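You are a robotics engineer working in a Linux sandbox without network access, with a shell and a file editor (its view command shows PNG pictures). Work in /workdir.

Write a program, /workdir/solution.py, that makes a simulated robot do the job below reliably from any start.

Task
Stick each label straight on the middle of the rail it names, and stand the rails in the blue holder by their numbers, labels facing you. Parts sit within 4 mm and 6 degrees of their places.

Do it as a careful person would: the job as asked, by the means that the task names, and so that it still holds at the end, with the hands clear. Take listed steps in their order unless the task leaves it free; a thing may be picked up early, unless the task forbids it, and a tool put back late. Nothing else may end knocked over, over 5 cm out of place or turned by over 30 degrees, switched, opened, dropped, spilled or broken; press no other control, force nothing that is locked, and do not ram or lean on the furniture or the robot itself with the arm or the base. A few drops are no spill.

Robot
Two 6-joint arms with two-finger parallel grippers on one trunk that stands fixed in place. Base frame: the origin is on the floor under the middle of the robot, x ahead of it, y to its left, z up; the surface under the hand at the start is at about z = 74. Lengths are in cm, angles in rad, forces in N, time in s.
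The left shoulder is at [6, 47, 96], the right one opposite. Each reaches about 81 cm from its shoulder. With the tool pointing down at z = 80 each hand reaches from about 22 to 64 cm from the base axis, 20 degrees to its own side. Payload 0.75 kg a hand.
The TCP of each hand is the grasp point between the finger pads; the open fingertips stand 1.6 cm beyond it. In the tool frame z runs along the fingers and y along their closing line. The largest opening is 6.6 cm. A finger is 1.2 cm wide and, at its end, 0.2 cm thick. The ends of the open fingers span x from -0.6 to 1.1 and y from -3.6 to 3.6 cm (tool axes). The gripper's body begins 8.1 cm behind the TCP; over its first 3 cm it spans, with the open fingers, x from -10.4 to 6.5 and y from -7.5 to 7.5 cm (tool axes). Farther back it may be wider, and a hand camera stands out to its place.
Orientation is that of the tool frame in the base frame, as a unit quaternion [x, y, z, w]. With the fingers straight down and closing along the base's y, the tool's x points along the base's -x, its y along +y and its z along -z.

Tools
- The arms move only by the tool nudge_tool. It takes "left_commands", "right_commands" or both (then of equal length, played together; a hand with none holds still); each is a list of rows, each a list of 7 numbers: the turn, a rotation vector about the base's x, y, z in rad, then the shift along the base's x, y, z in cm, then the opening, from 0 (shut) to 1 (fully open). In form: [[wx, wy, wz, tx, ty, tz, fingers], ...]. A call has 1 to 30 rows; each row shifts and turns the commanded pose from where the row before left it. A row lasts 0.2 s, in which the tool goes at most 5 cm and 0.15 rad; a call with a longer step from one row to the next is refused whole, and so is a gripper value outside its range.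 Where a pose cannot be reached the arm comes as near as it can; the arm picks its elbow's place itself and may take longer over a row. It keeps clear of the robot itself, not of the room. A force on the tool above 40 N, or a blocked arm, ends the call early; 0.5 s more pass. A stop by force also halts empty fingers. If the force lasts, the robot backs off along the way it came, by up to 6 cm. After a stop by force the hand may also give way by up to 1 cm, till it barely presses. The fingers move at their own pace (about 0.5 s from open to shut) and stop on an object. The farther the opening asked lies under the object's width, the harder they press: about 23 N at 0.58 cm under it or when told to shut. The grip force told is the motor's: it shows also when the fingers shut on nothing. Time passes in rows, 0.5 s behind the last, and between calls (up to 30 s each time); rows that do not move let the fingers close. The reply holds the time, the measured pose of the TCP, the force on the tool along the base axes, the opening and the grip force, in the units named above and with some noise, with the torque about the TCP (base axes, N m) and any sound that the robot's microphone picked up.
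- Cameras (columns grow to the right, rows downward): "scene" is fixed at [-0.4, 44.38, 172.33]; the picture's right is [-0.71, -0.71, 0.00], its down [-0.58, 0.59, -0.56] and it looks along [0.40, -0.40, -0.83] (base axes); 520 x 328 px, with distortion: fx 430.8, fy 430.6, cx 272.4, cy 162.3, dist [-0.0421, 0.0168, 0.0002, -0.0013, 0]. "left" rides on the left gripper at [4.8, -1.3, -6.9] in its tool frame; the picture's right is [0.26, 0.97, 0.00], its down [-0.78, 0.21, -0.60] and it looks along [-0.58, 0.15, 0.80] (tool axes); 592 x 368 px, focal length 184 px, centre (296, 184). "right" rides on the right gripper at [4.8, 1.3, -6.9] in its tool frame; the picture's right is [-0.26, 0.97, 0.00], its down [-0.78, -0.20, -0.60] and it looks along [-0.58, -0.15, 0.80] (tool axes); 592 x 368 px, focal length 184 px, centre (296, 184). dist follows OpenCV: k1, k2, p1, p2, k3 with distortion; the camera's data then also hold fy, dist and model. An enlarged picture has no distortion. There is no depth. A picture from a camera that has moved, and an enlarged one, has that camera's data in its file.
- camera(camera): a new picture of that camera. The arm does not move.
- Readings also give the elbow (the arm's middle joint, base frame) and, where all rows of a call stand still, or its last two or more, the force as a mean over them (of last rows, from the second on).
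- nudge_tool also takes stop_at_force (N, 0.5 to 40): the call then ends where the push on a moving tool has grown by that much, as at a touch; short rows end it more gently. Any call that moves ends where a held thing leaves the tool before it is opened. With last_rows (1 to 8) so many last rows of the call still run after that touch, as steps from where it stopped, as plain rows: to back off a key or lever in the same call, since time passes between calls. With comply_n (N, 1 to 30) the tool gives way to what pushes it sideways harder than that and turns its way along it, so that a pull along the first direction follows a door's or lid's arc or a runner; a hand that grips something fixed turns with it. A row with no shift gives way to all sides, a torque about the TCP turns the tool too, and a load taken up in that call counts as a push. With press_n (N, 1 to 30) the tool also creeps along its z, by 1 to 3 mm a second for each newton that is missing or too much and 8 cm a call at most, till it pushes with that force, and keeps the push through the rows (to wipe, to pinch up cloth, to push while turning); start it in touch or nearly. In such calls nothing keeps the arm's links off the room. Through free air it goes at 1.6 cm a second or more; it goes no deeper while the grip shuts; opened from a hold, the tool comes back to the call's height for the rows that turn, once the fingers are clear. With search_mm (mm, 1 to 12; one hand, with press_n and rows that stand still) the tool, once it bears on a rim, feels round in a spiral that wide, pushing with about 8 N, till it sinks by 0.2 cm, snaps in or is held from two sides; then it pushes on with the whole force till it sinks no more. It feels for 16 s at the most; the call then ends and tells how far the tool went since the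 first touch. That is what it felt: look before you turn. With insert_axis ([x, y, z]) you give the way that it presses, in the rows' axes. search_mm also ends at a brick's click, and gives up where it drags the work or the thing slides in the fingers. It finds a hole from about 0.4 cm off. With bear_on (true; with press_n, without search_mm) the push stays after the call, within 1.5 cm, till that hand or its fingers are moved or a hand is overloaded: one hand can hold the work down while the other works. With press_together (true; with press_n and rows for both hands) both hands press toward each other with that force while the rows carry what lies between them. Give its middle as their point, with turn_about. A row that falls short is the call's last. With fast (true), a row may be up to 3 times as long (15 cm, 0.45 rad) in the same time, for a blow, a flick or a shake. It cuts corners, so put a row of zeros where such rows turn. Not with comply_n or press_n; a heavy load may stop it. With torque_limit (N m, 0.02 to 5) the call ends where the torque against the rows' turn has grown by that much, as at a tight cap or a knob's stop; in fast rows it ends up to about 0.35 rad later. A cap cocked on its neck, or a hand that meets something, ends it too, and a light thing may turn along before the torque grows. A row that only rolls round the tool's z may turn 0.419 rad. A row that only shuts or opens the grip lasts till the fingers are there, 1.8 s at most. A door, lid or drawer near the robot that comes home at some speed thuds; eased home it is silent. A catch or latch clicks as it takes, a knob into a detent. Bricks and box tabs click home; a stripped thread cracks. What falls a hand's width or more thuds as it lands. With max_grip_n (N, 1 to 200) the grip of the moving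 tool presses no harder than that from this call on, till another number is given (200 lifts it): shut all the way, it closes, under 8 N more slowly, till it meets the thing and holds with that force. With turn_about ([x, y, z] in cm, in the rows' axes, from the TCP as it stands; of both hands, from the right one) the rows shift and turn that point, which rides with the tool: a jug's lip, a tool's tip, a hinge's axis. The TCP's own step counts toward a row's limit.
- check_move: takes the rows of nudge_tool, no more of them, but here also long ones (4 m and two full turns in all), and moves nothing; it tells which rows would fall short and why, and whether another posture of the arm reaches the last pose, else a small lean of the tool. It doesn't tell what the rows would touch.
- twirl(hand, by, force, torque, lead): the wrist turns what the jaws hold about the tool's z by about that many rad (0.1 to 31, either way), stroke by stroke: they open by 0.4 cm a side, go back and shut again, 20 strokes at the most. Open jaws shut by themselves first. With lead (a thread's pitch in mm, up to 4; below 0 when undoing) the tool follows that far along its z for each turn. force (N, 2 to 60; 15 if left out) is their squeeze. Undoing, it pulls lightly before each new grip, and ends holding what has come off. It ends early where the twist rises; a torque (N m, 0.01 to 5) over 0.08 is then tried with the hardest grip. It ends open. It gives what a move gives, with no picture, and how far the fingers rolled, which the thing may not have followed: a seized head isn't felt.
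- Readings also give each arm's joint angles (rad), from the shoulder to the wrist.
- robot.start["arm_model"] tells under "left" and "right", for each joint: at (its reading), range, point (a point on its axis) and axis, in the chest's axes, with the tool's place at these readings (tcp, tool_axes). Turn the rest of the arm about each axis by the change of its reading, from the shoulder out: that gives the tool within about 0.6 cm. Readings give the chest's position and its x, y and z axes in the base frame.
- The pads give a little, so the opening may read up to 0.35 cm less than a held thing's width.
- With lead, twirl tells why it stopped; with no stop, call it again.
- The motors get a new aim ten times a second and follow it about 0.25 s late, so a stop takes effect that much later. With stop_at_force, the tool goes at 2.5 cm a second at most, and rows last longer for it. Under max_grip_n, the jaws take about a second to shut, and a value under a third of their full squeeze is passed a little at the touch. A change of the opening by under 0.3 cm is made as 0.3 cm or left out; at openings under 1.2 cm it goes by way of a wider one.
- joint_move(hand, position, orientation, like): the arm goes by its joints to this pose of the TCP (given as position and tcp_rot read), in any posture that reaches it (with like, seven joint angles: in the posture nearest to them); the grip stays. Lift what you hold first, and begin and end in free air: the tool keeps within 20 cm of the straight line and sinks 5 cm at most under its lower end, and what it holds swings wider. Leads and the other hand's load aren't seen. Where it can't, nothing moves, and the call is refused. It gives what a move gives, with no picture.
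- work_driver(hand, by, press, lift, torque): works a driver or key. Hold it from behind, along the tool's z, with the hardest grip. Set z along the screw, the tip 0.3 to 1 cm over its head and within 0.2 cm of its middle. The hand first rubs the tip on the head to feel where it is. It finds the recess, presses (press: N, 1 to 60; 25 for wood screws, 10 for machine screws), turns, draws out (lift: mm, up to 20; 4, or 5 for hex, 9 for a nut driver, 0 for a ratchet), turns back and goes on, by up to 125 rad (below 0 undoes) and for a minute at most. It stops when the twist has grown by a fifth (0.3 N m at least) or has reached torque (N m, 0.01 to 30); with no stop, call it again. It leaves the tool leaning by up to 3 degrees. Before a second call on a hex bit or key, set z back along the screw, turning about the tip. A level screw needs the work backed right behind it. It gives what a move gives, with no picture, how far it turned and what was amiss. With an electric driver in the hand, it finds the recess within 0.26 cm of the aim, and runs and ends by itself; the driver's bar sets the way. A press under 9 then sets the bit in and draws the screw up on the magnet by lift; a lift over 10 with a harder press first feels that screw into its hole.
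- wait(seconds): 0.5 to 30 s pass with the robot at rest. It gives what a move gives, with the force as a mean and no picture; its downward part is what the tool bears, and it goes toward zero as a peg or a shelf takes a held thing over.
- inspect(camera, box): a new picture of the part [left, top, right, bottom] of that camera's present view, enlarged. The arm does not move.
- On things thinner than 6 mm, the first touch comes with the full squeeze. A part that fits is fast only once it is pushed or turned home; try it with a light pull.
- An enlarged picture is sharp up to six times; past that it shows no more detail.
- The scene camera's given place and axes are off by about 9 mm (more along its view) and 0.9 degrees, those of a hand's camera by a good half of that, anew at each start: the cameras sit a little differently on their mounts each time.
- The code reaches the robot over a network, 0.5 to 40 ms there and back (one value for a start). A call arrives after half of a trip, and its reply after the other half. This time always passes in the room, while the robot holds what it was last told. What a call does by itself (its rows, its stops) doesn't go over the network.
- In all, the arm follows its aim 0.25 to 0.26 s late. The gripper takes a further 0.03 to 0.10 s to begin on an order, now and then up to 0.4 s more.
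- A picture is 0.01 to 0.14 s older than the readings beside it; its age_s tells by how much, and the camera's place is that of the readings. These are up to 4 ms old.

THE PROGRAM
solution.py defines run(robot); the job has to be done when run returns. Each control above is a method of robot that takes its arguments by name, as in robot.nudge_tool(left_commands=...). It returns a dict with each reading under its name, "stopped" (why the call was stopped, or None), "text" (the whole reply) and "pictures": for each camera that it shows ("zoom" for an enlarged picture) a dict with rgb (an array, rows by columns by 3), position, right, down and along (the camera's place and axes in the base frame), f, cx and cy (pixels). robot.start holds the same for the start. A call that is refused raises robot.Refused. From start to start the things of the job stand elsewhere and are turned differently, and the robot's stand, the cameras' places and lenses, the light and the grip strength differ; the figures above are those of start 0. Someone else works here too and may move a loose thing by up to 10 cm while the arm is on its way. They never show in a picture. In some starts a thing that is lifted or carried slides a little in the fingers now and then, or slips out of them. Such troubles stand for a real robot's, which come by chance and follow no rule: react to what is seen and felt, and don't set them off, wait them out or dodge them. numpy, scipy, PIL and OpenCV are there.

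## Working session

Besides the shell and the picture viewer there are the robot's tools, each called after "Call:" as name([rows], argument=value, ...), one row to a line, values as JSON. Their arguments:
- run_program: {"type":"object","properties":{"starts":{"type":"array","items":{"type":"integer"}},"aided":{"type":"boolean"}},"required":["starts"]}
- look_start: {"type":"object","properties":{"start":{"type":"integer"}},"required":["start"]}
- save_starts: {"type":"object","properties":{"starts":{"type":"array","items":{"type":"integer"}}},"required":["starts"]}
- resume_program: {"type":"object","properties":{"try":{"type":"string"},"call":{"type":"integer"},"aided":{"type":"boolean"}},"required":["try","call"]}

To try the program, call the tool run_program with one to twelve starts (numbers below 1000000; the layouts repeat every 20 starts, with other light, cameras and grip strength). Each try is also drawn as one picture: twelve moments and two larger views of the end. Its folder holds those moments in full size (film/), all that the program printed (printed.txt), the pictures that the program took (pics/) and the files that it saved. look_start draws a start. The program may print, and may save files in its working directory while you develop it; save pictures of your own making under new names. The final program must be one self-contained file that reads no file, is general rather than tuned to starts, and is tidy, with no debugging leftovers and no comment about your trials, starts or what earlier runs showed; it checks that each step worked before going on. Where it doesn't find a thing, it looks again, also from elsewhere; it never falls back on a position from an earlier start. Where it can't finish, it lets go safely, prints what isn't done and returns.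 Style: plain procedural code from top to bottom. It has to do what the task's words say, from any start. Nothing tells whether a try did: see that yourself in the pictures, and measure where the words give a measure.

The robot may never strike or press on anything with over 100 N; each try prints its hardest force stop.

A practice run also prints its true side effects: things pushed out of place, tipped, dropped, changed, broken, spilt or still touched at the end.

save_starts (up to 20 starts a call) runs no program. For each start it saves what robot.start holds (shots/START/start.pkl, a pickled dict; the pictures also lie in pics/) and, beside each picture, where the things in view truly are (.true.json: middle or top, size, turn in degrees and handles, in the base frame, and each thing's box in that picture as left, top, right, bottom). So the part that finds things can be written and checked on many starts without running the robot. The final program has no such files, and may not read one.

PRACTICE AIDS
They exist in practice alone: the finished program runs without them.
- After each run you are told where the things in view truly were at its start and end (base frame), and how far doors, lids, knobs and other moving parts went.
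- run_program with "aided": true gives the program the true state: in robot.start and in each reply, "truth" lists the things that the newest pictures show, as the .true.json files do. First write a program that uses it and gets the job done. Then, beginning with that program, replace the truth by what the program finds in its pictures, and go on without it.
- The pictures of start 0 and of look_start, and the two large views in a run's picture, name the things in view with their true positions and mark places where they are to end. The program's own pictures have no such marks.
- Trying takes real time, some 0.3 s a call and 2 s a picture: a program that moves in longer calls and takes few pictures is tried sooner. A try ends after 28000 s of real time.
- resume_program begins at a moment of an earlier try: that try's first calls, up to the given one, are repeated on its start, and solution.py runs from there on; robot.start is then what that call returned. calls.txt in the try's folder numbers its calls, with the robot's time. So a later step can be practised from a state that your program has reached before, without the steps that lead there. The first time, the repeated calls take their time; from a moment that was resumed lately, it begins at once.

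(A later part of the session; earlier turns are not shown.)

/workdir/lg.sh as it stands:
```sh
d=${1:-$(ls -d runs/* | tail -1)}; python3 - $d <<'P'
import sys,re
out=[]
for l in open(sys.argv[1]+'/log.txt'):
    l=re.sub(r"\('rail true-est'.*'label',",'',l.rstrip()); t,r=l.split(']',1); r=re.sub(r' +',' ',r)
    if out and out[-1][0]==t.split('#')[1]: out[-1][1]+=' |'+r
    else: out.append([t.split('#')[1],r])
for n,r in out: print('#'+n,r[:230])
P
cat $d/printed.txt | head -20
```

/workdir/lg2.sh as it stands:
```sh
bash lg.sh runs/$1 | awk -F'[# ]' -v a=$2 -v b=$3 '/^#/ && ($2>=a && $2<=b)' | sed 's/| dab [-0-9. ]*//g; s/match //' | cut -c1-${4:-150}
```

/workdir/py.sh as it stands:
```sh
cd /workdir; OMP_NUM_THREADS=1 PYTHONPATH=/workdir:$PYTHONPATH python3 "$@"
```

Call:
run_program(starts=[120,121,124,126,127,128,129,131], aided=true)

```text
start 120: the program ran to its end; ended at 952 s after 853 calls; force stops 0; side effects: none; picture: runs/069_start120/film.png
truly, at the start (base frame, cm): walnut rail middle [40.4, 14.3, 74.9], turned -93.0 degrees; walnut rail label middle [30.7, -40.0, 81.6], turned -115.0 degrees; white rail middle [49.1, 38.4, 74.9], turned -83.0 degrees; white rail label middle [35.8, -29.1, 81.6], turned -115.0 degrees; oak rail middle [37.3, 25.0, 74.9], turned -81.0 degrees; oak rail label middle [28.2, -45.4, 81.6], turned -115.0 degrees; grey rail middle [33.8, -11.0, 74.9], turned -5.0 degrees; grey rail label middle [33.3, -34.6, 81.6], turned -115.0 degrees; labelling leaflet middle [67.5, -6.6, 87.3], turned -85.0 degrees; part label dispenser middle [35.8, -39.0, 77.7], turned -115.0 degrees; ribbon box middle [75.0, 34.0, 76.5], turned -100.0 degrees
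truly, at the end (base frame, cm): walnut rail middle [26.5, -8.8, 74.9], turned -3.0 degrees; walnut rail label middle [32.6, -40.6, 81.5], turned -112.0 degrees; white rail middle [42.1, -4.5, 85.3], turned 90.0 degrees; white rail label middle [41.2, -4.6, 85.4], turned -90.0 degrees; oak rail middle [42.0, -11.7, 83.8], turned 90.0 degrees; oak rail label middle [41.1, -11.7, 83.7], turned -90.0 degrees; grey rail middle [45.2, -20.2, 82.3], turned 94.0 degrees; grey rail label middle [44.2, -20.4, 82.4], turned -86.0 degrees; part label dispenser middle [35.8, -39.0, 77.7], turned -115.0 degrees
Not done: the walnut rail has no label.
Not done: the walnut rail is not in the holder.

start 121: the program ran to its end; ended at 637 s after 580 calls; force stops 0; side effects: none; picture: runs/069_start121/film.png
truly, at the start (base frame, cm): walnut rail middle [38.5, -2.7, 74.9], turned -75.0 degrees; walnut rail label middle [25.1, -53.8, 81.6], turned -116.0 degrees; white rail middle [42.3, 23.5, 74.9], turned 79.0 degrees; white rail label middle [30.2, -43.0, 81.6], turned -116.0 degrees; oak rail middle [32.8, 8.7, 74.9], turned -95.0 degrees; oak rail label middle [22.5, -59.2, 81.6], turned -116.0 degrees; grey rail middle [26.2, -26.7, 74.9], turned -3.0 degrees; grey rail label middle [27.6, -48.4, 81.6], turned -116.0 degrees; labelling leaflet middle [67.6, -30.3, 87.3], turned -98.0 degrees; part label dispenser middle [30.1, -52.9, 77.7], turned -116.0 degrees
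truly, at the end (base frame, cm): walnut rail middle [38.5, -2.7, 74.9], turned -75.0 degrees; walnut rail label middle [25.0, -53.8, 81.5], turned -115.0 degrees; white rail middle [45.8, -54.5, 74.9], turned 152.0 degrees; white rail label middle [45.6, -54.5, 75.8], turned -26.0 degrees; oak rail middle [30.0, -20.9, 74.9], turned 165.0 degrees; oak rail label middle [22.5, -59.3, 81.5], turned -115.0 degrees; grey rail middle [42.0, -33.9, 82.3], turned 90.0 degrees; grey rail label middle [41.0, -34.0, 82.3], turned -90.0 degrees; part label dispenser middle [30.1, -52.9, 77.7], turned -115.0 degrees
Not done: the oak rail has no label.
Not done: the oak rail is not in the holder.
Not done: the white rail is not in the holder.
Not done: the walnut rail has no label.
Not done: the walnut rail is not in the holder.

start 124: the program ran to its end; ended at 943 s after 877 calls; force stops 0; side effects: none; picture: runs/069_start124/film.png
truly, at the start (base frame, cm): walnut rail middle [30.3, 8.8, 74.9], turned -97.0 degrees; walnut rail label middle [30.9, -50.4, 81.6], turned -96.0 degrees; white rail middle [34.3, 30.3, 74.9], turned -111.0 degrees; white rail label middle [32.2, -38.5, 81.6], turned -96.0 degrees; oak rail middle [31.5, 18.7, 74.9], turned -83.0 degrees; oak rail label middle [30.2, -56.4, 81.6], turned -96.0 degrees; grey rail middle [25.9, -14.2, 74.9], turned -102.0 degrees; grey rail label middle [31.5, -44.4, 81.6], turned -96.0 degrees
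truly, at the end (base frame, cm): walnut rail middle [41.9, -2.3, 86.8], turned 90.0 degrees; walnut rail label middle [41.0, -2.2, 87.4], turned -90.0 degrees; white rail middle [42.0, -9.5, 85.3], turned -90.0 degrees; white rail label middle [41.0, -9.5, 85.2], turned -90.0 degrees; oak rail middle [41.9, -16.6, 83.8], turned 90.0 degrees; oak rail label middle [41.0, -16.6, 83.6], turned -90.0 degrees; grey rail middle [42.0, -23.8, 82.3], turned -90.0 degrees; grey rail label middle [41.1, -23.9, 82.1], turned -90.0 degrees; part label dispenser middle [35.3, -47.9, 77.7], turned -96.0 degrees
Not done: the label was not seen true on the middle of the walnut rail.

start 126: the program ran to its end; ended at 1296 s after 1113 calls; force stops 2, the hardest at 53 N; side effects: none; picture: runs/069_start126/film.png
truly, at the start (base frame, cm): walnut rail middle [36.2, 4.8, 74.9], turned -90.0 degrees; walnut rail label middle [29.6, -52.8, 81.6], turned -85.0 degrees; white rail middle [36.4, 28.5, 74.9], turned -61.0 degrees; white rail label middle [28.5, -40.8, 81.6], turned -85.0 degrees; oak rail middle [37.9, 14.4, 74.9], turned -82.0 degrees; oak rail label middle [30.2, -58.8, 81.6], turned -85.0 degrees; grey rail middle [29.2, -8.7, 74.9], turned -91.0 degrees; grey rail label middle [29.1, -46.8, 81.6], turned -85.0 degrees; labelling leaflet middle [64.7, -21.1, 87.3], turned -89.0 degrees; ribbon box middle [75.0, 24.0, 76.5], turned -100.0 degrees
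truly, at the end (base frame, cm): walnut rail middle [42.1, -7.2, 86.8], turned -90.0 degrees; walnut rail label middle [41.2, -7.1, 86.3], turned -90.0 degrees; white rail middle [49.0, -51.8, 74.9], turned 4.0 degrees; white rail label middle [48.9, -51.9, 75.8], turned 4.0 degrees; oak rail middle [30.6, -9.7, 75.3], turned 82.0 degrees; oak rail label middle [30.5, -9.6, 76.3], turned -98.0 degrees; grey rail middle [41.9, -28.9, 82.3], turned -90.0 degrees; grey rail label middle [41.0, -28.9, 82.3], turned -90.0 degrees; part label dispenser middle [33.4, -49.4, 77.7], turned -85.0 degrees
Not done: the oak rail is not in the holder.
Not done: the white rail is not in the holder.
Not done: the label was not seen true on the middle of the walnut rail.

start 127: the program ran to its end; ended at 934 s after 860 calls; force stops 0; side effects: none; picture: runs/069_start127/film.png
truly, at the start (base frame, cm): walnut rail middle [42.7, -1.4, 74.9], turned -82.0 degrees; walnut rail label middle [47.3, -62.8, 81.6], turned -87.0 degrees; white rail middle [39.6, 23.9, 74.9], turned 5.0 degrees; white rail label middle [46.7, -50.8, 81.6], turned -87.0 degrees; oak rail middle [43.0, 7.5, 74.9], turned -90.0 degrees; oak rail label middle [47.6, -68.8, 81.6], turned -87.0 degrees; grey rail middle [32.5, -22.0, 74.9], turned 27.0 degrees; grey rail label middle [47.0, -56.8, 81.6], turned -87.0 degrees; labelling leaflet middle [76.0, -23.7, 87.3], turned -75.0 degrees
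truly, at the end (base frame, cm): walnut rail middle [51.9, -12.3, 86.8], turned -90.0 degrees; walnut rail label middle [51.0, -12.3, 86.9], turned -90.0 degrees; white rail middle [52.1, -19.3, 85.3], turned -90.0 degrees; white rail label middle [51.1, -19.3, 85.2], turned -90.0 degrees; oak rail middle [51.9, -26.6, 83.8], turned -90.0 degrees; oak rail label middle [43.3, -69.3, 74.0], turned -87.0 degrees; grey rail middle [52.0, -33.7, 82.3], turned 90.0 degrees; grey rail label middle [51.1, -33.7, 82.2], turned -90.0 degrees; part label dispenser middle [51.1, -59.6, 77.7], turned -87.0 degrees
Not done: the label was not seen true on the middle of the oak rail.

start 128: the program ran to its end; ended at 911 s after 825 calls; force stops 0; side effects: none; picture: runs/069_start128/film.png
truly, at the start (base frame, cm): walnut rail middle [42.6, 8.3, 74.9], turned -90.0 degrees; walnut rail label middle [37.1, -51.6, 81.6], turned -83.0 degrees; white rail middle [45.6, 32.9, 74.9], turned 18.0 degrees; white rail label middle [35.7, -39.7, 81.6], turned -83.0 degrees; oak rail middle [39.8, 15.8, 74.9], turned -88.0 degrees; oak rail label middle [37.8, -57.6, 81.6], turned -83.0 degrees; grey rail middle [29.9, -17.4, 74.9], turned 168.0 degrees; grey rail label middle [36.4, -45.7, 81.6], turned -83.0 degrees; labelling leaflet middle [73.3, -12.9, 87.3], turned -92.0 degrees
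truly, at the end (base frame, cm): walnut rail middle [47.0, -2.3, 86.8], turned -90.0 degrees; walnut rail label middle [46.1, -2.1, 86.6], turned -90.0 degrees; white rail middle [47.0, -9.5, 85.3], turned -90.0 degrees; white rail label middle [46.0, -9.5, 85.1], turned -90.0 degrees; oak rail middle [47.1, -16.7, 83.8], turned 90.0 degrees; oak rail label middle [46.1, -16.5, 83.7], turned -90.0 degrees; grey rail middle [47.0, -23.8, 82.3], turned -90.0 degrees; grey rail label middle [46.1, -23.7, 82.2], turned -90.0 degrees; part label dispenser middle [40.9, -48.2, 77.7], turned -83.0 degrees

start 129: the program ran to its end; ended at 1246 s after 1014 calls; force stops 1, the hardest at 54 N; side effects: none; picture: runs/069_start129/film.png
truly, at the start (base frame, cm): walnut rail middle [35.6, -5.7, 74.9], turned -87.0 degrees; walnut rail label middle [26.9, -59.0, 81.6], turned -107.0 degrees; white rail middle [47.4, 16.5, 74.9], turned 110.0 degrees; white rail label middle [30.4, -47.5, 81.6], turned -107.0 degrees; oak rail middle [31.7, 4.2, 74.9], turned -79.0 degrees; oak rail label middle [25.1, -64.7, 81.6], turned -107.0 degrees; grey rail middle [27.6, -31.6, 74.9], turned -37.0 degrees; grey rail label middle [28.6, -53.3, 81.6], turned -107.0 degrees; labelling leaflet middle [69.0, -22.5, 87.3], turned -94.0 degrees; part label dispenser middle [31.7, -57.3, 77.7], turned -107.0 degrees
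truly, at the end (base frame, cm): walnut rail middle [42.0, -17.1, 86.8], turned -90.0 degrees; walnut rail label middle [41.0, -17.0, 86.8], turned -90.0 degrees; white rail middle [33.9, -20.9, 77.9], turned 75.0 degrees; white rail label middle [33.6, -21.0, 78.8], turned -104.0 degrees; oak rail middle [35.1, -35.1, 75.4], turned -168.0 degrees; oak rail label middle [35.1, -35.1, 76.3], turned -168.0 degrees; grey rail middle [42.0, -38.7, 82.3], turned -89.0 degrees; grey rail label middle [41.1, -38.5, 82.2], turned -89.0 degrees; part label dispenser middle [31.7, -57.3, 77.7], turned -107.0 degrees
Not done: the white rail is not in the holder.

start 131: the program ran to its end; ended at 898 s after 828 calls; force stops 0; side effects: none; picture: runs/069_start131/film.png
truly, at the start (base frame, cm): walnut rail middle [32.2, -9.0, 74.9], turned -81.0 degrees; walnut rail label middle [31.0, -59.3, 81.6], turned -56.0 degrees; white rail middle [43.7, 18.5, 74.9], turned -44.0 degrees; white rail label middle [24.3, -49.3, 81.6], turned -56.0 degrees; oak rail middle [34.2, 1.4, 74.9], turned -100.0 degrees; oak rail label middle [34.3, -64.3, 81.6], turned -56.0 degrees; grey rail middle [27.2, -31.7, 74.9], turned -27.0 degrees; grey rail label middle [27.7, -54.3, 81.6], turned -56.0 degrees; labelling leaflet middle [69.2, -27.3, 87.3], turned -87.0 degrees; part label dispenser middle [32.8, -54.5, 77.7], turned -56.0 degrees
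truly, at the end (base frame, cm): walnut rail middle [42.0, -17.3, 86.8], turned -90.0 degrees; walnut rail label middle [41.1, -17.2, 86.5], turned -90.0 degrees; white rail middle [30.6, -17.7, 74.9], turned -14.0 degrees; white rail label middle [26.6, -47.9, 81.5], turned -55.0 degrees; oak rail middle [41.9, -31.7, 83.8], turned -90.0 degrees; oak rail label middle [41.0, -31.9, 83.7], turned -90.0 degrees; grey rail middle [42.0, -38.9, 82.3], turned -90.0 degrees; grey rail label middle [41.0, -39.0, 82.1], turned -90.0 degrees; part label dispenser middle [32.8, -54.5, 77.7], turned -56.0 degrees
Not done: the white rail has no label.
Not done: the white rail is not in the holder.
```

```bash
cd /workdir && python3 sm4.py 069
```

```text
069_start120 2
   #22 SETBACK the grey is not where it was
 #27 gre75 (-2.5,0.6) 0/0.6 t0 d0.9/0.1 n9 a0.5 |6 9 5 4 2 2 3 80 peel n7 a0.2 |12 12 5 12 9 10 9 10 F 9 8 9 => 0.09 0.09 -0.01
 #85 oak75 (-2.4,0.7) 0/0.6 t0 d0.8/0.3 n9 a0.4 |8 1 -3 -3 -8 -7 -6 -7 F -6 -9 -11 => -0.04 -0.11 0.0
 #123 whi55 (-2.5,0.6) 11/0.6 t9 (-1.8,2.0) 25/0.5 d0.4/0.2 t0? n9 a0.1 |18 14 11 12 11 13 14 11 F 14 11 9 => 0.07 0.09 -0.01
   #147 SETBACK the white rail is not in the fingers
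   #166 SETBACK the walnut is not where it was
   #170 unmeasured
   #170 SETBACK the left arm was stopped on its way
   #180 SETBACK the walnut label stayed on the dispenser
   #180 SETBACK can't get at the walnut label
   #180 SETBACK can't get at the walnut label
   #180 SETBACK can't get at the walnut label
 #176 wal75 (-2.4,0.7) 1/-0.7 t1 d-6.4/0.0
069_start121 5
 #26 gre75 (-2.2,0.9) 0/0.5 t0 d0.5/-0.0 n10 a0.2 |7 3 0 -0 -2 -2 -2 -3 F -0 -2 -2 => 0.1 -0.02 0.02
   #66 SETBACK the right arm is held back
   #67 SETBACK the right arm is held back
   #68 SETBACK the right arm is held back
 #78 whi75 (-2.5,0.7) 0/0.6 t0 d0.8/-0.1 n9 a0.3 |-11 -14 -12 -17 -18 -16 -17 -18 F -13 -15 -16 => -0.23 -0.16 0.02
   #100 SETBACK no way to handle the white rail where it lies
   #100 SETBACK no way to handle the walnut rail where it lies
   #101 SETBACK the right arm is held back
   #102 SETBACK the right arm is held back
   #103 SETBACK the right arm is held back
   #103 SETBACK no way to handle the white rail where it lies
   #103 SETBACK no way to handle the walnut rail where it lies
   #104 SETBACK the right arm is held back
 #104 oak80
069_start124 1
   #30 SETBACK the grey label stayed on the dispenser
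 #30 gre70 (-2.5,0.7) 16/0.7 t0 d0.3/0.6 n8 a0.2 |-1 -11 -11 -13 -17 -16 -16 -16 F -9 -15 -16 => 0.05 -0.16 -0.01
 #67 oak70 (-2.5,0.7) 0/0.4 t0 d0.3/0.6 n8 a0.3 |-1 -3 -17 -15 -18 -19 -18 -19 F -14 -17 -18 => -0.02 -0.18 -0.01
 #103 whi70 (-2.3,0.8) 0/0.6 t0 d0.3/0.5 n8 a0.1 |4 -1 -5 -5 -8 -9 -1 -1 F -6 -9 -12 => -0.02 -0.12 -0.01
 #142 wal75 (-2.5,0.7) 0/0.5 t0 d0.6/0.7 peel n6 a0.3 |1 5 -19 -21 -20 -20 F 70 61 => -0.07 0.61 -0.01
069_start126 3
 #26 gre70 (-2.3,0.8) 0/0.7 t0 d0.6/-0.2 n10 a0.1 |11 7 6 1 2 1 1 -1 F 4 1 2 => -0.01 0.02 0.0
 #64 oak65 (-2.5,0.7) 16/0.9 t14 (-1.9,2.1) 31/0.9 d0.9/-0.3 t0? n10 a0.3 |0 -4 -7 -8 -9 -8 -9 -10 F -5 -10 -9 => -0.11 -0.09 -0.01
   #89 SETBACK the oak rail is not in the fingers
   #95 SETBACK no way to handle the oak rail where it lies
   #95 SETBACK no way to handle the white rail where it lies
   #98 unmeasured
   #98 SETBACK the right arm was stopped on its way
 #104 wal70 (-2.3,0.7) 20/1.0 t0 d0.9/-0.3 peel n5 a0.2 |-9 -6 -16 -20 -32 136 steer 8 -13 -28 steer -32 F -31 -39 -54 => 0.06 -0.54 -0.01
   #141 unmeasured
   #141 SETBACK can't see how the walnut rail lies in the hand
   #157 unmeasured
   #157 SETBACK can't see how the walnut rail lies in the hand
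   #158 unmeasured
   #159 SETBACK the walnut is not where it was
   #159 SETBACK no way to handle the oak rail where it lies
   #167 SETBACK the right arm was stopped on its way
   #168 unmeasured
   #170 SETBACK the white is not where it was
 #178 whi70 (-2.3,1.1) 21/0.8 t0 d0.6/-0.2 n13 a-0.2 |-0 -11 -21 -17 -18 -23 1 15 F -1 -1 -12 => -0.11 -0.12 0.0
   #204 SETBACK no way to handle the white rail where it lies
069_start127 1
   #22 SETBACK the grey is not where it was
 #27 gre65 (-2.0,0.7) 12/0.6 t7 (-1.9,1.9) 25/0.6 d0.6/0.4 t0? n7 a0.1 |-7 -14 -13 -11 -11 -13 -14 -16 F -10 -14 -12 => -0.01 -0.12 -0.02
 #112 whi70 (-2.3,0.6) 13/0.7 t0 d0.7/0.3 n8 a0.2 |-12 -15 -14 -15 -16 -16 -18 -18 F -15 -15 -15 => -0.02 -0.15 0.01
 #149 wal65 (-2.2,0.7) 0/0.5 t0 d0.8/0.4 n9 a0.1 |18 13 9 7 2 5 8 2 F 10 10 7 => 0.02 0.07 0.01
069_start128 0
 #21 gre75 (-2.2,0.9) 24/1.0 t0 d0.6/0.6 n8 a0.3 |-6 -7 -10 -11 -15 -16 -15 -15 F -11 -15 -14 => -0.05 -0.14 -0.02
 #57 oak65 (-2.3,0.7) 0/0.5 t0 d0.3/0.7 n9 a0.1 |-10 -12 -12 -11 -6 -6 -7 1 F -3 -5 -6 => -0.13 -0.06 -0.0
 #95 whi75 (-2.2,0.7) 0/0.8 t1 d0.6/0.6 n9 a0.3 |-20 -13 -15 -17 -17 -17 -12 -9 F -17 -17 -21 => 0.02 -0.21 -0.01
 #135 wal70 (-2.2,0.7) 0/0.7 t0 d0.5/0.6 peel n5 a0.3 |-4 -7 -11 -16 -20 -11 -11 -9 F -8 -9 -18 => -0.2 -0.18 -0.02
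069_start129 1
 #26 gre75 (-2.2,0.8) 0/0.7 t0 d0.7/0.0 n8 a0.3 |-1 -6 -11 -16 -11 -13 -12 -12 F -10 -10 -11 => -0.18 -0.11 0.01
   #49 SETBACK the grey rail is not in the fingers
 #65 oak65 (-2.4,0.8) 0/0.4 t0 d0.6/-0.2 n15 a0.2 |2 -11 -14 -10 -17 0 1 -0 F -18 -2 -1 => -0.09 -0.01 -0.0
   #101 unmeasured
   #101 SETBACK can't see how the oak rail lies in the hand
   #101 SETBACK the oak rail is not in the fingers
 #131 whi65 (-2.3,0.8) 0/0.5 t0 d0.5/0.0 n9 a-0.0 |-6 -11 -14 -15 -17 -19 -10 -5 F -23? -2 -7 => 0.05 -0.07 -0.0
   #160 SETBACK the white rail is not in the fingers
   #172 SETBACK no way to handle the white rail where it lies
 #177 wal70 (-2.3,0.7) 0/0.7 t0 d0.7/-0.0 peel n8 a0.2 |-1 5 2 2 -2 1 3 7 F -4 0 -6 => -0.15 -0.06 0.01
   #228 SETBACK no way to handle the white rail where it lies
   #228 SETBACK no way to handle the white rail where it lies
   #228 SETBACK no way to handle the white rail where it lies
069_start131 2
   #23 SETBACK the grey is not where it was
 #28 gre65 (-2.5,0.7) 0/0.5 t0 d0.7/0.1 n8 a0.2 |-14 -14 -16 -18 -18 -20 -19 -20 F -16 -18 -18 => 0.08 -0.18 0.01
   #56 SETBACK the grey rail is not in the fingers
 #77 oak65 (-2.5,0.5) 0/0.5 t0 d0.5/0.0 n9 a0.2 |2 -8 -11 -11 -14 -11 -11 -11 F -13 -13 -12 => 0.21 -0.12 0.01
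   #114 SETBACK no way to handle the white rail where it lies
 #119 wal65 (-2.5,0.6) 0/0.5 t0 d0.4/-0.0 n7 a0.2 |-17 -19 -22 -24 -27 -24 F -22 -28 => -0.06 -0.28 0.01
   #167 SETBACK the white label stayed on the dispenser
   #171 SETBACK the white label stayed on the dispenser
   #171 SETBACK can't get at the white label
   #171 SETBACK can't get at the white label
   #171 SETBACK can't get at the white label
 #167 whi75 (-2.2,0.9) 0/-0.8 t0 d-6.4/-1.3
```

```bash
cd /workdir && bash lg2.sh 069_start129 45 64 230; echo; bash lg2.sh 069_start129 92 122 230;  echo; bash lg2.sh 069_start129 152 172 230
```

```text
#45  grey [-0.18 -0.1 ] [0.1 2.2] 0.92 | tip [-0.16 -5.13 2.39] [-0.2, -0.04, 0.9])
#46  grey [-0.2 -0.1] [0.5 0. ] 0.93 | tip [-0.03 -5.02 4.66] [-0.1, -0.02, 0.9]) [ 29.36 -16.76 77.5 ] [-2.0, -1.5, 8.9] gap 1.23 0.8 | at [-0.11 -0.12 0.03] | up [-0.16 -0.06 1.36] [ 29.33 -16.8 77.52] [-0.6, -0.1,
#47  grey [-0.2 -0.11] [0.4 0. ] 0.96 | tip [-0.07 -3.4 4.11] [-0.18, -0.14, 0.9]) | LABEL grey [-0.18 -0.11 0.01] | TRUE label on rail [-0.17 -0.14 0.9 ] 1.0 0 [75.8, 75.9] rail [29.8, -17.1, 74.9] 168.0 | carry grey right [ 28
#48  check grey [-0.04 0.04 0. ] True
#49  check grey [-0. -0.08 0. ] True | shut [ 29.88 -16.42 76. ] [-1.6, -1.5, 4.2] gap 5.42 31.8 | SETBACK the grey rail is not in the fingers | reading stopped in row 3 (right hand): the held thing left the tool; the commanded po
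#51  check grey [-0.08 0.05 0. ] True
#52  check grey [-0.04 -0.05 -0. ] True | shut [ 28.48 -22.58 76.09] [-0.9, -1.8, 2.2] gap 5.42 31.8
#53  slip [-0.01 -0.06 0.11 -0.02 -0. -0. ] | end [-21.25 -2.86 13.79] [0.5, 5.9, -3.7]
#54  slip [-0.01 -0.32 0.09 -0.03 0. 0. ] | end [-0.34 1.35 0.58] [-5.0, -0.5, -0.6]
#55  slip [-0.01 -1.05 0.09 -0.03 0. 0. ] | end [ 0.01 0.61 -0.12] [2.2, -0.3, 1.2]
#56  slip [-0. -1.1 0.08 -0.03 0. 0. ] | end [ 0.07 0.64 -0.07] [1.9, 2.6, -1.1]
#57  slip [-0. -1.12 0.08 -0.03 -0. 0. ] | end [ 0.05 -0.81 0.01] [1.5, 0.5, 2.4]
#58  slip [-0. -1.13 0.07 -0.03 -0. 0. ] | end [-0.05 -2.38 0.09] [0.2, 0.4, 2.4]
#59  slip [-0. -1.14 0.07 -0.03 -0. 0. ] | end [-0.03 -3.94 0.06] [2.5, 0.5, 2.2]
#60  standing [-0.04 -0.19 0.03 -0.02 -0.01 0. ] 102 1.0 | carry oak right [ 28. -24.]
#61  check oak [-0.06 0.08 -0. ] True
#62  check oak [-0.02 -0.01 0. ] True | shut [31.02 4.57 76.07] [0.0, 1.4, -0.3] gap 5.43 31.6
#63  slip [-0. -0.07 0.07 -0. -0. -0. ]
#64  slip [-0.01 0.02 -0.19 -0. -0. -0. ]

#92  oak [-0.07 -0.02] [-0.2 0. ] 0.9 | tip [-0.62 -5.76 4.55] [-0.09, 0.11, 0.9]) [ 28.38 -23.56 77.54] [-0.9, -1.7, 4.3] gap 1.2 0.1 | at [-0.01 -0.13 0.05] | up [-0.14 -0.18 1.75] [ 28.45 -23.46 77.54] [3.1, 2.1, 
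#93  oak [-0.09 -0.01] [-0.1 0. ] 0.9 | tip [-0.05 -3.19 3.98] [-0.09, 0.11, 0.9]) | LABEL oak [-0.09 -0.01 -0. ] | TRUE label on rail [-0.09 0.11 0.9 ] 0.0 0 [75.8, 75.9] rail [28.1, -23.7, 74.9] 3.0 | carry oak right [ 30. -27
#94  check oak [-0.04 0.03 0. ] True
#95  check oak [ 0.02 0.05 -0. ] True | shut [ 28.11 -23.75 75.88] [-2.3, -2.9, 2.0] gap 5.43 31.6
#96  slip [-0. -0. 0.18 -0. -0. 0. ]
#97  slip [ 0.01 0.02 0.2 -0. -0. 0. ]
#98  check oak [-0. 0.02 -0. ] True
#99  check oak [0.03 0.03 0. ] True
#100  check oak [-0.05 -0.03 -0. ] True | shut [ 31.75 -33.26 76.16] [-1.9, 0.1, 3.5] gap 5.43 31.9
#101  held rail not measured | SETBACK can't see how the oak rail lies in the hand | reading None [6.6, 5.49] | truth [[31.1, -34.9, 83.1], -127.0, 92] | SETBACK the oak rail is not in the fingers | reading stopped in row 15 (righ
#102  standing [-0.34 0. 0.29 0.08 -0. -0.01] 42 0.36
#103  standing [-0.22 0. -0.3 -0.01 0. 0. ] 25 0.34
#104  standing [ 0.35 0.07 0.31 0.02 -0. -0.01] 24 0.16
#105  standing [ 0. 0. 0. 0. 0. -0.] 0 0.0
#106  standing [ 0.64 -0.04 0.23 0.01 0.01 -0.03] 73 0.48
#107  standing [-0.31 -0. -0. 0.01 -0. 0.01] 39 0.26
#108  standing [ 0.25 0. -0.11 0. 0. -0. ] 23 0.31
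#109  standing [ 0.13 -0.11 -0.05 0.01 0.01 -0.01] 55 0.43
#110  standing [ 0. 0. -0. 0. 0. -0.] 0 0.0
#111  standing [-0.14 0.11 -0.26 -0.01 -0. -0.01] 41 0.29
#112  standing [ 0.53 -0.06 0.17 0.05 0.02 -0.03] 51 0.46
#113  standing [0.06 0. 0.15 0. 0. 0. ] 10 0.23
#114  standing [ 0.08 0.01 0.05 0.05 0. -0.01] 37 0.41
#115  standing [ 0. 0. 0. 0. -0. -0.] 0 0.0
#116  standing [ 0.04 -0.12 0.6 0.01 -0.02 0.01] 111 0.73
#117  standing [ 0.02 0. 0.08 -0.01 0.05 -0. ] 85 0.56
#118  standing [ 0. -0. 0. -0. 0. -0.] 0 0.0
#119  standing [ 0. 0. 0. 0. -0. -0.] 0 0.0
#120  standing [ 0.02 -0.15 -0.29 0.03 0.03 0. ] 135 0.89 | carry white left [ 30. -21.]
#121  check white [ 0.08 0.03 -0. ] True
#122  check white [ 0.03 -0.01 -0. ] True | shut [42.23 14.82 75.89] [-2.6, 2.9, 1.3] gap 5.43 31.6

#152  white [ 0.07 -0.02] [-0.6 0. ] 0.89 | tip [-0.63 -5.87 4.72] [0.05, -0.09, 0.9]) [ 49.56 -54.4 77.53] [-1.6, 0.8, 10.9] gap 1.21 0.5 | at [ 0.19 -0.01 0.05] | up [-0.1 -0.08 1.26] [ 49.47 -54.33 77.55] [-3.5, 0.
#153  white [ 0.06 -0.07] [-0.1 0. ] 0.92 | tip [-0.11 -3.15 3.77] [0.05, -0.09, 0.9]) | LABEL white [ 0.05 -0.07 -0. ] | TRUE label on rail [-0.05 0.09 0.9 ] -180.0 0 [75.8, 75.9] rail [48.9, -54.5, 74.9] 152.0 | carry white rig
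#154  check white [-0.03 0.02 0. ] True
#155  check white [-0. 0.01 -0. ] True | shut [ 48.84 -54.47 75.96] [0.4, 0.7, 3.4] gap 5.43 31.9
#156  slip [-0. 0.08 0.07 -0. 0. -0. ]
#157  slip [ 0.01 0.12 -0.19 -0. -0. 0. ]
#158  check white [-0. -0.11 0. ] True
#159  check white [-0. 0.08 -0. ] True
#160  check white [-0.05 -0.02 -0. ] True | shut [ 26.34 -34.76 76.14] [-2.2, -0.9, 2.3] gap 5.43 32.0 | SETBACK the white rail is not in the fingers | reading stopped in row 25 (right hand): the held thing left the tool; the comm
#161  standing [ 0.12 0.04 0.1 -0.01 -0.03 -0.02] 39 0.23
#162  standing [ 0. 0. 0. -0. 0. -0.] 0 0.0
#163  standing [-0.09 -0. -0.08 0.01 0. -0. ] 32 0.18
#164  standing [-0.16 -0. -0.13 0.02 -0.01 -0. ] 20 0.19
#165  standing [ 0.05 0.03 0. 0.01 -0.01 -0.01] 23 0.19
#166  standing [-0.01 0. -0.01 -0. -0. 0. ] 2 0.05
#167  standing [ 0.28 0. -0.49 -0.03 0.01 -0. ] 19 0.73
#168  standing [-0.28 -0.05 -0.13 -0.01 -0.03 -0.01] 38 0.29
#169  standing [-0.02 0.06 -0.06 -0.06 -0.01 -0.01] 27 0.19
#170  standing [ 0. 0. 0. 0. 0. -0.] 0 0.0
#171  standing [ 0.04 -0.04 0.04 -0. -0. 0. ] 10 0.11
#172  SETBACK no way to handle the white rail where it lies | reading None [6.6, 0.0] | truth [[33.9, -20.7, 77.9], 76.0, 16] | carry walnut right [28. 0.]
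```

```bash
cd /workdir && ls runs/069_start129/m*.png runs/069_start126/m*.png | tr '\n' ' '; grep -A2 "SETBACK" runs/069_start129/log.txt | cut -c1-260 | head -20; grep -A2 "SETBACK" runs/069_start126/log.txt | cut -c1-260 | grep -v "^--" | head -40; cat crop.py
```

```text
runs/069_start126/m1.png runs/069_start126/m10.png runs/069_start126/m11.png runs/069_start126/m2.png runs/069_start126/m3.png runs/069_start126/m4.png runs/069_start126/m5.png runs/069_start126/m6.png runs/069_start126/m7.png runs/069_start126/m8.png runs/069_start126/m9.png runs/069_start129/m1.png runs/069_start129/m2.png runs/069_start129/m3.png runs/069_start129/m4.png runs/069_start129/m5.png runs/069_start129/m6.png runs/069_start129/m7.png runs/069_start129/m8.png [262s #49] SETBACK the grey rail is not in the fingers
[262s #49]   reading stopped in row 3 (right hand): the held thing left the tool; the commanded pose is now the measured one [6.6, 0.0]
[262s #49]   truth [[29.4, -17.4, 74.9], 170.0, 0]
--
[528s #101] SETBACK can't see how the oak rail lies in the hand
[528s #101]   reading None [6.6, 5.49]
[528s #101]   truth [[31.1, -34.9, 83.1], -127.0, 92]
[533s #101] SETBACK the oak rail is not in the fingers
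[533s #101]   reading stopped in row 15 (right hand): the force on the tool passed its limit at 54 N (the readings are from after the stop); the commanded pose is now the measured one [6.6, 4.95]
[533s #101]   truth [[32.3, -31.5, 83.0], -150.0, 94]
--
[889s #160] SETBACK the white rail is not in the fingers
[889s #160]   reading stopped in row 25 (right hand): the held thing left the tool; the commanded pose is now the measured one [6.6, 0.0]
[889s #160]   truth [[33.9, -20.7, 77.9], 76.0, 16]
--
[962s #172] SETBACK no way to handle the white rail where it lies
[962s #172]   reading None [6.6, 0.0]
[962s #172]   truth [[33.9, -20.7, 77.9], 76.0, 16]
--
[1228s #228] SETBACK no way to handle the white rail where it lies
[467s #89] SETBACK the oak rail is not in the fingers
[467s #89]   reading stopped in row 27 (right hand): the held thing left the tool; the commanded pose is now the measured one [6.6, 0.0]
[467s #89]   truth [[34.7, -9.3, 77.9], 79.0, 19]
[511s #95] SETBACK no way to handle the oak rail where it lies
[511s #95]   reading None [6.6, 0.0]
[511s #95]   truth [[34.7, -9.3, 77.9], 79.0, 19]
[515s #95] SETBACK no way to handle the white rail where it lies
[515s #95]   reading None [6.6, 0.0]
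[515s #95]   truth [[36.4, 28.5, 74.9], -61.0, 0]
[554s #98] SETBACK the right arm was stopped on its way
[554s #98]   reading stopped in row 1 (right hand): the held thing left the tool; the commanded pose is now the measured one [6.6, 0.0]
[554s #98]   truth [[35.7, 4.8, 74.9], -89.0, 0]
[797s #141] SETBACK can't see how the walnut rail lies in the hand
[797s #141]   reading None [5.44, 6.6]
[797s #141]   truth [[38.5, -7.3, 92.3], -91.0, 71]
[852s #157] SETBACK can't see how the walnut rail lies in the hand
[852s #157]   reading None [5.44, 6.6]
[852s #157]   truth [[38.2, -7.2, 87.6], -90.0, 63]
[869s #159] SETBACK the walnut is not where it was
[869s #159]   reading None [6.6, 6.6]
[869s #159]   truth [[37.1, 5.8, 74.9], -75.0, 0]
[871s #159] SETBACK no way to handle the oak rail where it lies
[871s #159]   reading None [6.6, 6.6]
[871s #159]   truth [[30.6, -9.7, 75.3], 82.0, 3]
[969s #167] SETBACK the right arm was stopped on its way
[969s #167]   reading stopped in row 15 (right hand): the force on the tool passed its limit at 53 N (the readings are from after the stop); the commanded pose is now the measured one [6.6, 5.44]
[969s #167]   truth [[40.3, -48.4, 85.5], -111.0, 87]
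[1008s #170] SETBACK the white is not where it was
[1008s #170]   reading None [6.6, 6.6]
[1008s #170]   truth [[28.5, 14.4, 75.9], 149.0, 6]
[1203s #204] SETBACK no way to handle the white rail where it lies
[1203s #204]   reading None [6.6, 6.58]
[1203s #204]   truth [[49.0, -51.8, 74.9], 4.0, 0]
import cv2,numpy as np,sys
cols=int(sys.argv[1]); ims=[]
for a in sys.argv[2:]:
    r,ks=a.split(':')
    for k in ks.split(','):
        im=cv2.resize(cv2.imread(f'runs/{r}/{int(k):03d}.jpg')[70:270,170:430],None,fx=1.5,fy=1.5); cv2.putText(im,r[-2:]+'#'+k,(3,14),0,.5,(0,255,255)); ims.append(im)
ims+=[ims[0]*0]*(-len(ims)%cols)
cv2.imwrite('v/m1.png',np.vstack([np.hstack(ims[k:k+cols]) for k in range(0,len(ims),cols)]))
```

View /workdir/runs/069_start129/film.png

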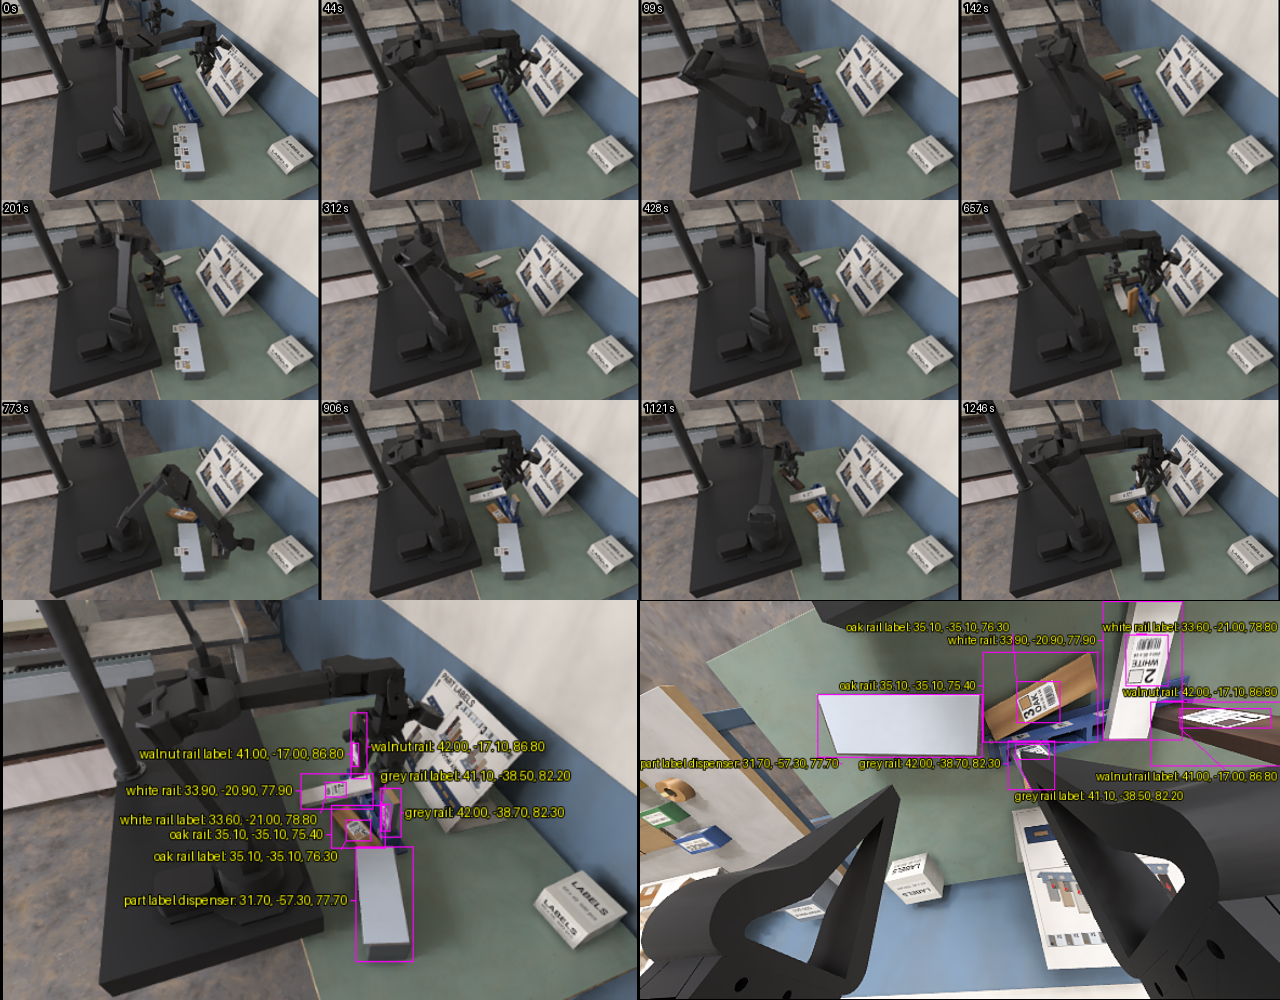

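```bash
cd /workdir && cat > mont.py <<'EOF'
import cv2,numpy as np,sys,glob
cols=int(sys.argv[1]); W=int(sys.argv[2]); ims=[]
for a in sys.argv[3:]:
    r,ks=a.split(':'); r=glob.glob(f'runs/{r}')[0]
    for k in ks.split(','):
        im=cv2.resize(cv2.imread(f'{r}/{int(k):03d}.jpg' if k.isdigit() else f'{r}/{k}.png'),(W,int(W*.622)),interpolation=cv2.INTER_AREA); cv2.putText(im,r[-3:]+'#'+k,(3,14),0,.5,(0,255,255)); ims.append(im)
ims+=[ims[0]*0]*(-len(ims)%cols)
cv2.imwrite('v/m1.png',np.vstack([np.hstack(ims[k:k+cols]) for k in range(0,len(ims),cols)]))
EOF
bash py.sh mont.py 3 480 069*129:101,m2,120 069*126:141,m5,157,m9,168,m10; bash lg2.sh 069_start126 137 170 200 | grep -v standing
```

```text
#137  check walnut [ 0.03 -0.06 -0. ] True | shut [43.56 8.04 76.22] [-4.5, 3.7, 1.6] gap 5.44 24.6
#138  slip [ 0.01 -0.12 0.11 -0.03 -0. 0. ] | end [-9.85 -2.83 20.78] [0.0, -0.3, 0.8]
#139  slip [-0.02 0.35 0.11 -0.03 0.02 -0.02]
#140  end [-0.1 1.93 0.32] [-4.0, 11.5, -0.9]
#141  held rail not measured | SETBACK can't see how the walnut rail lies in the hand | reading None [5.44, 6.6] | truth [[38.5, -7.3, 92.3], -91.0, 71]
#142  slip [ 0.01 -0.19 0.13 -0.02 -0. 0. ]
#143  check walnut [-0.03 0.04 -0. ] True
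#144  check walnut [ 0.02 -0.02 0. ] True
#145  check walnut [-0.04 -0.01 -0. ] True | shut [43.5 7.85 76.59] [0.3, 0.5, 2.0] gap 5.44 25.3
#146  slip [ 0.01 -0.25 -0.26 -0.05 -0. -0. ] | end [-9.75 -2.72 20.95] [0.0, -0.7, 0.6]
#147  slip [ 0. -0.26 -0.23 -0.24 -0. 0. ]
#148  end [-0.1 1.67 3.9 ] [-3.3, 10.4, 0.2]
#149  slip [ 0. -0.23 -0.18 -0.43 -0. 0. ]
#150  end [-0.07 1.43 4.53] [-3.0, 9.0, -0.6]
#151  slip [ 0.01 0.19 0.22 -0.52 0. 0. ]
#152  end [-0.03 0.86 2.48] [-1.6, 3.8, -2.2]
#153  slip [ 0. 0.17 0.48 -0.54 0. 0.01]
#154  end [ 0.01 -1.17 0.59] [-1.2, 7.5, 3.1]
#155  slip [-0.01 0.33 0.56 -0.53 0. 0.01]
#156  end [-0.13 -2.66 0.03] [-2.2, 10.1, 1.3]
#157  held rail not measured | SETBACK can't see how the walnut rail lies in the hand | reading None [5.44, 6.6] | truth [[38.2, -7.2, 87.6], -90.0, 63]
#158  held rail not measured
#159  check walnut [-0.02 2.7 0. ] True | SETBACK the walnut is not where it was | reading None [6.6, 6.6] | truth [[37.1, 5.8, 74.9], -75.0, 0] | SETBACK no way to handle the oak rail where it lies |
#160  check white [ 0.04 0.1 -0. ] True
#161  check white [-0. 0.03 0. ] True | shut [36.03 28.56 76.16] [-4.4, 2.8, 5.8] gap 5.44 24.8
#162  slip [-0.01 -0.06 0.01 -0.01 0. -0. ]
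#163  slip [-0. -0.05 0.02 -0. 0. -0. ]
#164  check white [ 0. 0.12 -0.01] True | carry white right [ 48. -51.]
#165  check white [ 0.09 -0.26 -0. ] True
#166  check white [-0.03 -0.03 -0. ] True | shut [29.68 16.88 76.22] [1.9, 5.7, -0.9] gap 5.44 24.9
#167  slip [ 0. 0.06 -0.21 -0. 0. -0.01] | SETBACK the right arm was stopped on its way | reading stopped in row 15 (right hand): the force on the tool passed its limit at 53 N (the readings are from 
#168  held rail not measured
#170  check white [0.06 7.33 0.01] False | SETBACK the white is not where it was | reading None [6.6, 6.6] | truth [[28.5, 14.4, 75.9], 149.0, 6] | carry white right [ 48. -51.]
```

View /workdir/v/m1.png

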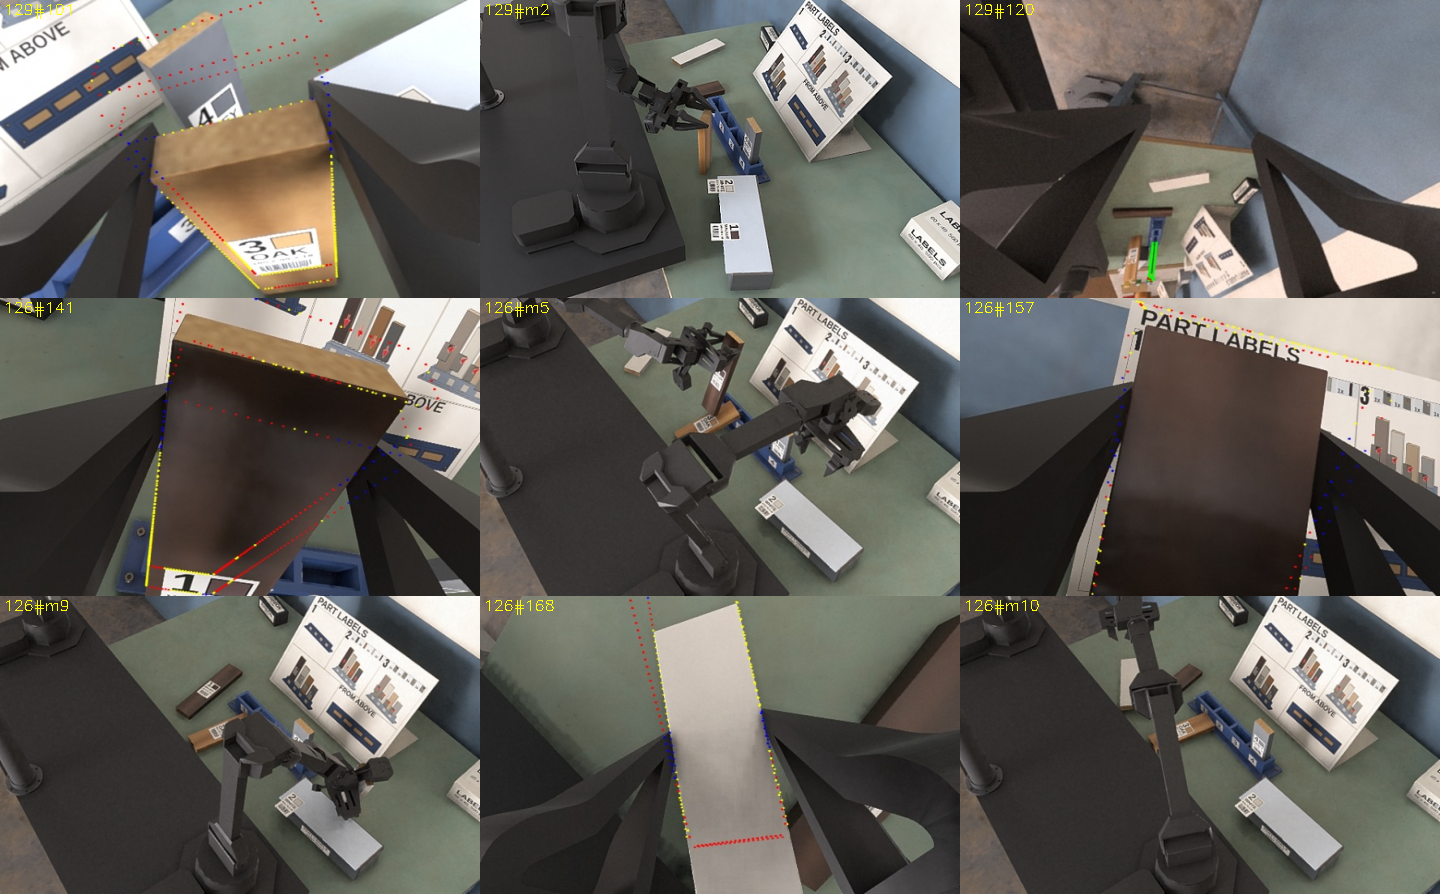

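```bash
cd /workdir && bash lg2.sh 069_start120 64 78 200; echo; bash lg2.sh 069_start127 62 74 200; echo; bash lg2.sh 069_start124 26 30 200;  bash lg2.sh 069_start131 163 171 200; bash lg2.sh 069_start120 176 180 200
```

```text
#64  check grey [ 0.01 -0.01 -0. ] True
#65  check grey [-0.06 -0.03 0. ] True | shut [ 31.23 -16.48 76.27] [-4.5, -2.4, 2.5] gap 5.44 23.2
#66  slip [-0. 0.03 -0.05 -0.04 -0. 0. ]
#67  end [-17.74 -3.26 14.18] [1.3, 9.5, -4.2]
#68  slip [-0.01 0.02 -0.1 -0.05 -0. 0. ]
#69  end [-0.17 2.15 0.42] [-5.5, -3.9, 0.8]
#70  slip [-0. -0.02 -0.11 -0.05 0. 0. ]
#71  end [-0.06 1.22 0.01] [0.0, 0.9, 1.6]
#72  slip [-0.01 0.02 -0.11 -0.05 -0. 0. ]
#73  end [-0.12 0.68 0.06] [2.4, 1.4, -0.5]
#74  slip [-0. 0.03 -0.11 -0.05 -0. 0. ]
#75  end [ 0.02 -0.91 0.12] [0.8, 1.1, 2.6]
#76  slip [-0.01 0.02 -0.07 -0.04 -0. 0. ]
#77  end [-0.01 -2.38 0.01] [1.5, 0.5, 2.0]
#78  slip [-0. 0. -0.1 -0.05 0.01 0. ]

#62  slip [-0.05 0.1 -0.11 -0.07 0. 0.01]
#63  end [-0.01 -3.95 -0.14] [-4.4, -1.8, 4.8]
#64  standing [-0.01 -0.07 -0.12 -0.01 0. 0. ] 101 0.99 | carry oak left [ 30. -18.]
#65  check oak [ 0.01 -0.19 -0. ] True
#66  check oak [0.02 0.06 0. ] True | shut [38.18 7.37 75.79] [1.2, -2.5, 2.1] gap 5.44 32.9
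#67  slip [-0. -0. 0.11 0. -0. 0. ]
#68  slip [ 0. -0.02 0.13 -0. -0. 0. ]
#69  check oak [0.02 0.02 0. ] True | short {65: 0} | short {65: 0} | pick oak 65
#70  check dispenser [-0.11 0.15 0. ] True
#71  check dispenser [ 0.06 -0.07 -0. ] True | rise [-2.3 0.54] | lifted 77 -2.19 0.1
#72  oak [ 0.6 -1.58] [0.4 0.4] 0.42
#73  depth -8.94 [-0.18 -5.38] | oak [ 1.21 -1.4 ] [4. 0.] 0.09 | match oak [-1.02 1.84] [-4.6 0. ] 0.04 | match oak [-0.84 1.47] [15.4 0. ] 0.17
#74  check oak [-0.03 0.24 0. ] True

#26  check grey [ 0.06 0.01 -0. ] True | short {70: 0} | short {70: 0} | pick grey 70
#27  check dispenser [ 0.05 -0.01 0. ] True
#28  check dispenser [ 0. 0.01 -0. ] True | rise [-2.31 0.62] | lifted 0 -0.57 2.0
#29  grey [0.09 1.3 ] [-0.6 0. ] 0.96
#30  depth -6.23 [-0.05 -1.38] | grey [0.05 1.3 ] [-0.6 0. ] 0.98 | SETBACK the grey label stayed on the dispenser | reading None [6.59, 0.0] | truth [[28.3, -12.2, 74.9], -179.0, 0] | short {70: 0} |
#163  check white [0.11 0.18 0. ] False | short {75: 2.7, 80: 0.7} | short {75: 3.1, 80: 0.9} | pick white 80
#164  check dispenser [-0.15 -0.07 0. ] True
#165  check dispenser [0.07 0.04 0. ] True | rise [-2.38 0.89] | lifted 0 -0.84 1.6
#166  white [0.06 1.52] [0.5 0.2] 0.94
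#167  depth -6.63 [ 0.06 -0.22] | white [0. 1.44] [0.1 0. ] 0.96 | SETBACK the white label stayed on the dispenser | reading None [6.61, 0.0] | truth [[30.6, -17.7, 74.9], -14.0, 0] | short {70: 0} | 
#168  check dispenser [ 0.05 0.02 -0.01] True
#169  check dispenser [0.12 0.05 0. ] True | rise [-2.22 0.89] | lifted 0 -0.84 1.3
#170  white [-0.11 1.15] [0.7 0.2] 0.94
#171  depth -6.38 [-0.04 -1.27] | white [-0.17 1.09] [0.6 0. ] 0.97 | SETBACK the white label stayed on the dispenser | reading None [6.61, 0.0] | truth [[30.6, -17.7, 74.9], -14.0, 0] | short {70: 0}
#176  check walnut [ 0.08 -0.11 -0. ] True | short {75: 0} | short {75: 0} | pick walnut 75
#177  check dispenser [ 0.08 0.02 -0. ] True
#178  check dispenser [-0.03 0.04 -0. ] True | rise [-2.39 0.7 ] | lifted 1 -0.65 2.3
#179  walnut [-0.42 1.9 ] [2.9 0.7] 0.98
#180  depth -6.36 [0.97 0.03] | walnut [-0.19 1.91] [2.5 0. ] 0.99 | SETBACK the walnut label stayed on the dispenser | reading None [6.55, 0.0] | truth [[26.5, -8.8, 74.9], -3.0, 0] | short {80: 0} |
```

```bash
cd /workdir && bash lg2.sh 069_start120 78 84 200;  grep "standing" runs/069_start120/log.txt | cut -c1-100 | head -20;  bash py.sh mont.py 3 480 069*120:79,80,117,118,m2,160
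```

```text
#78  slip [-0. 0. -0.1 -0.05 0.01 0. ]
#79  end [ 0.01 -3.98 0.05] [1.3, -0.5, 1.2]
#80  standing [-0.03 -0.12 0.11 -0.01 -0. -0.01] 102 1.0 | carry oak left [ 30. -12.]
#81  check oak [ 0.06 -1.3 0. ] True
#82  check oak [-0.1 -0.18 -0. ] True | shut [37.67 24.61 76.14] [3.2, -2.4, 6.2] gap 5.44 23.1
#83  slip [-0. -0.38 -0.02 0.02 0. -0. ]
#84  slip [-0. -0.49 -0.04 0.02 0. -0. ]
[360s #80] standing [-0.03 -0.12  0.11 -0.01 -0.   -0.01] 102 1.0
[567s #118] standing [ 0.12 -0.11 -0.03 -0.01  0.   -0.  ] 118 1.0
[788s #165] standing [ 0.05 -0.12 -0.07 -0.01  0.01 -0.  ] 129 0.98
```

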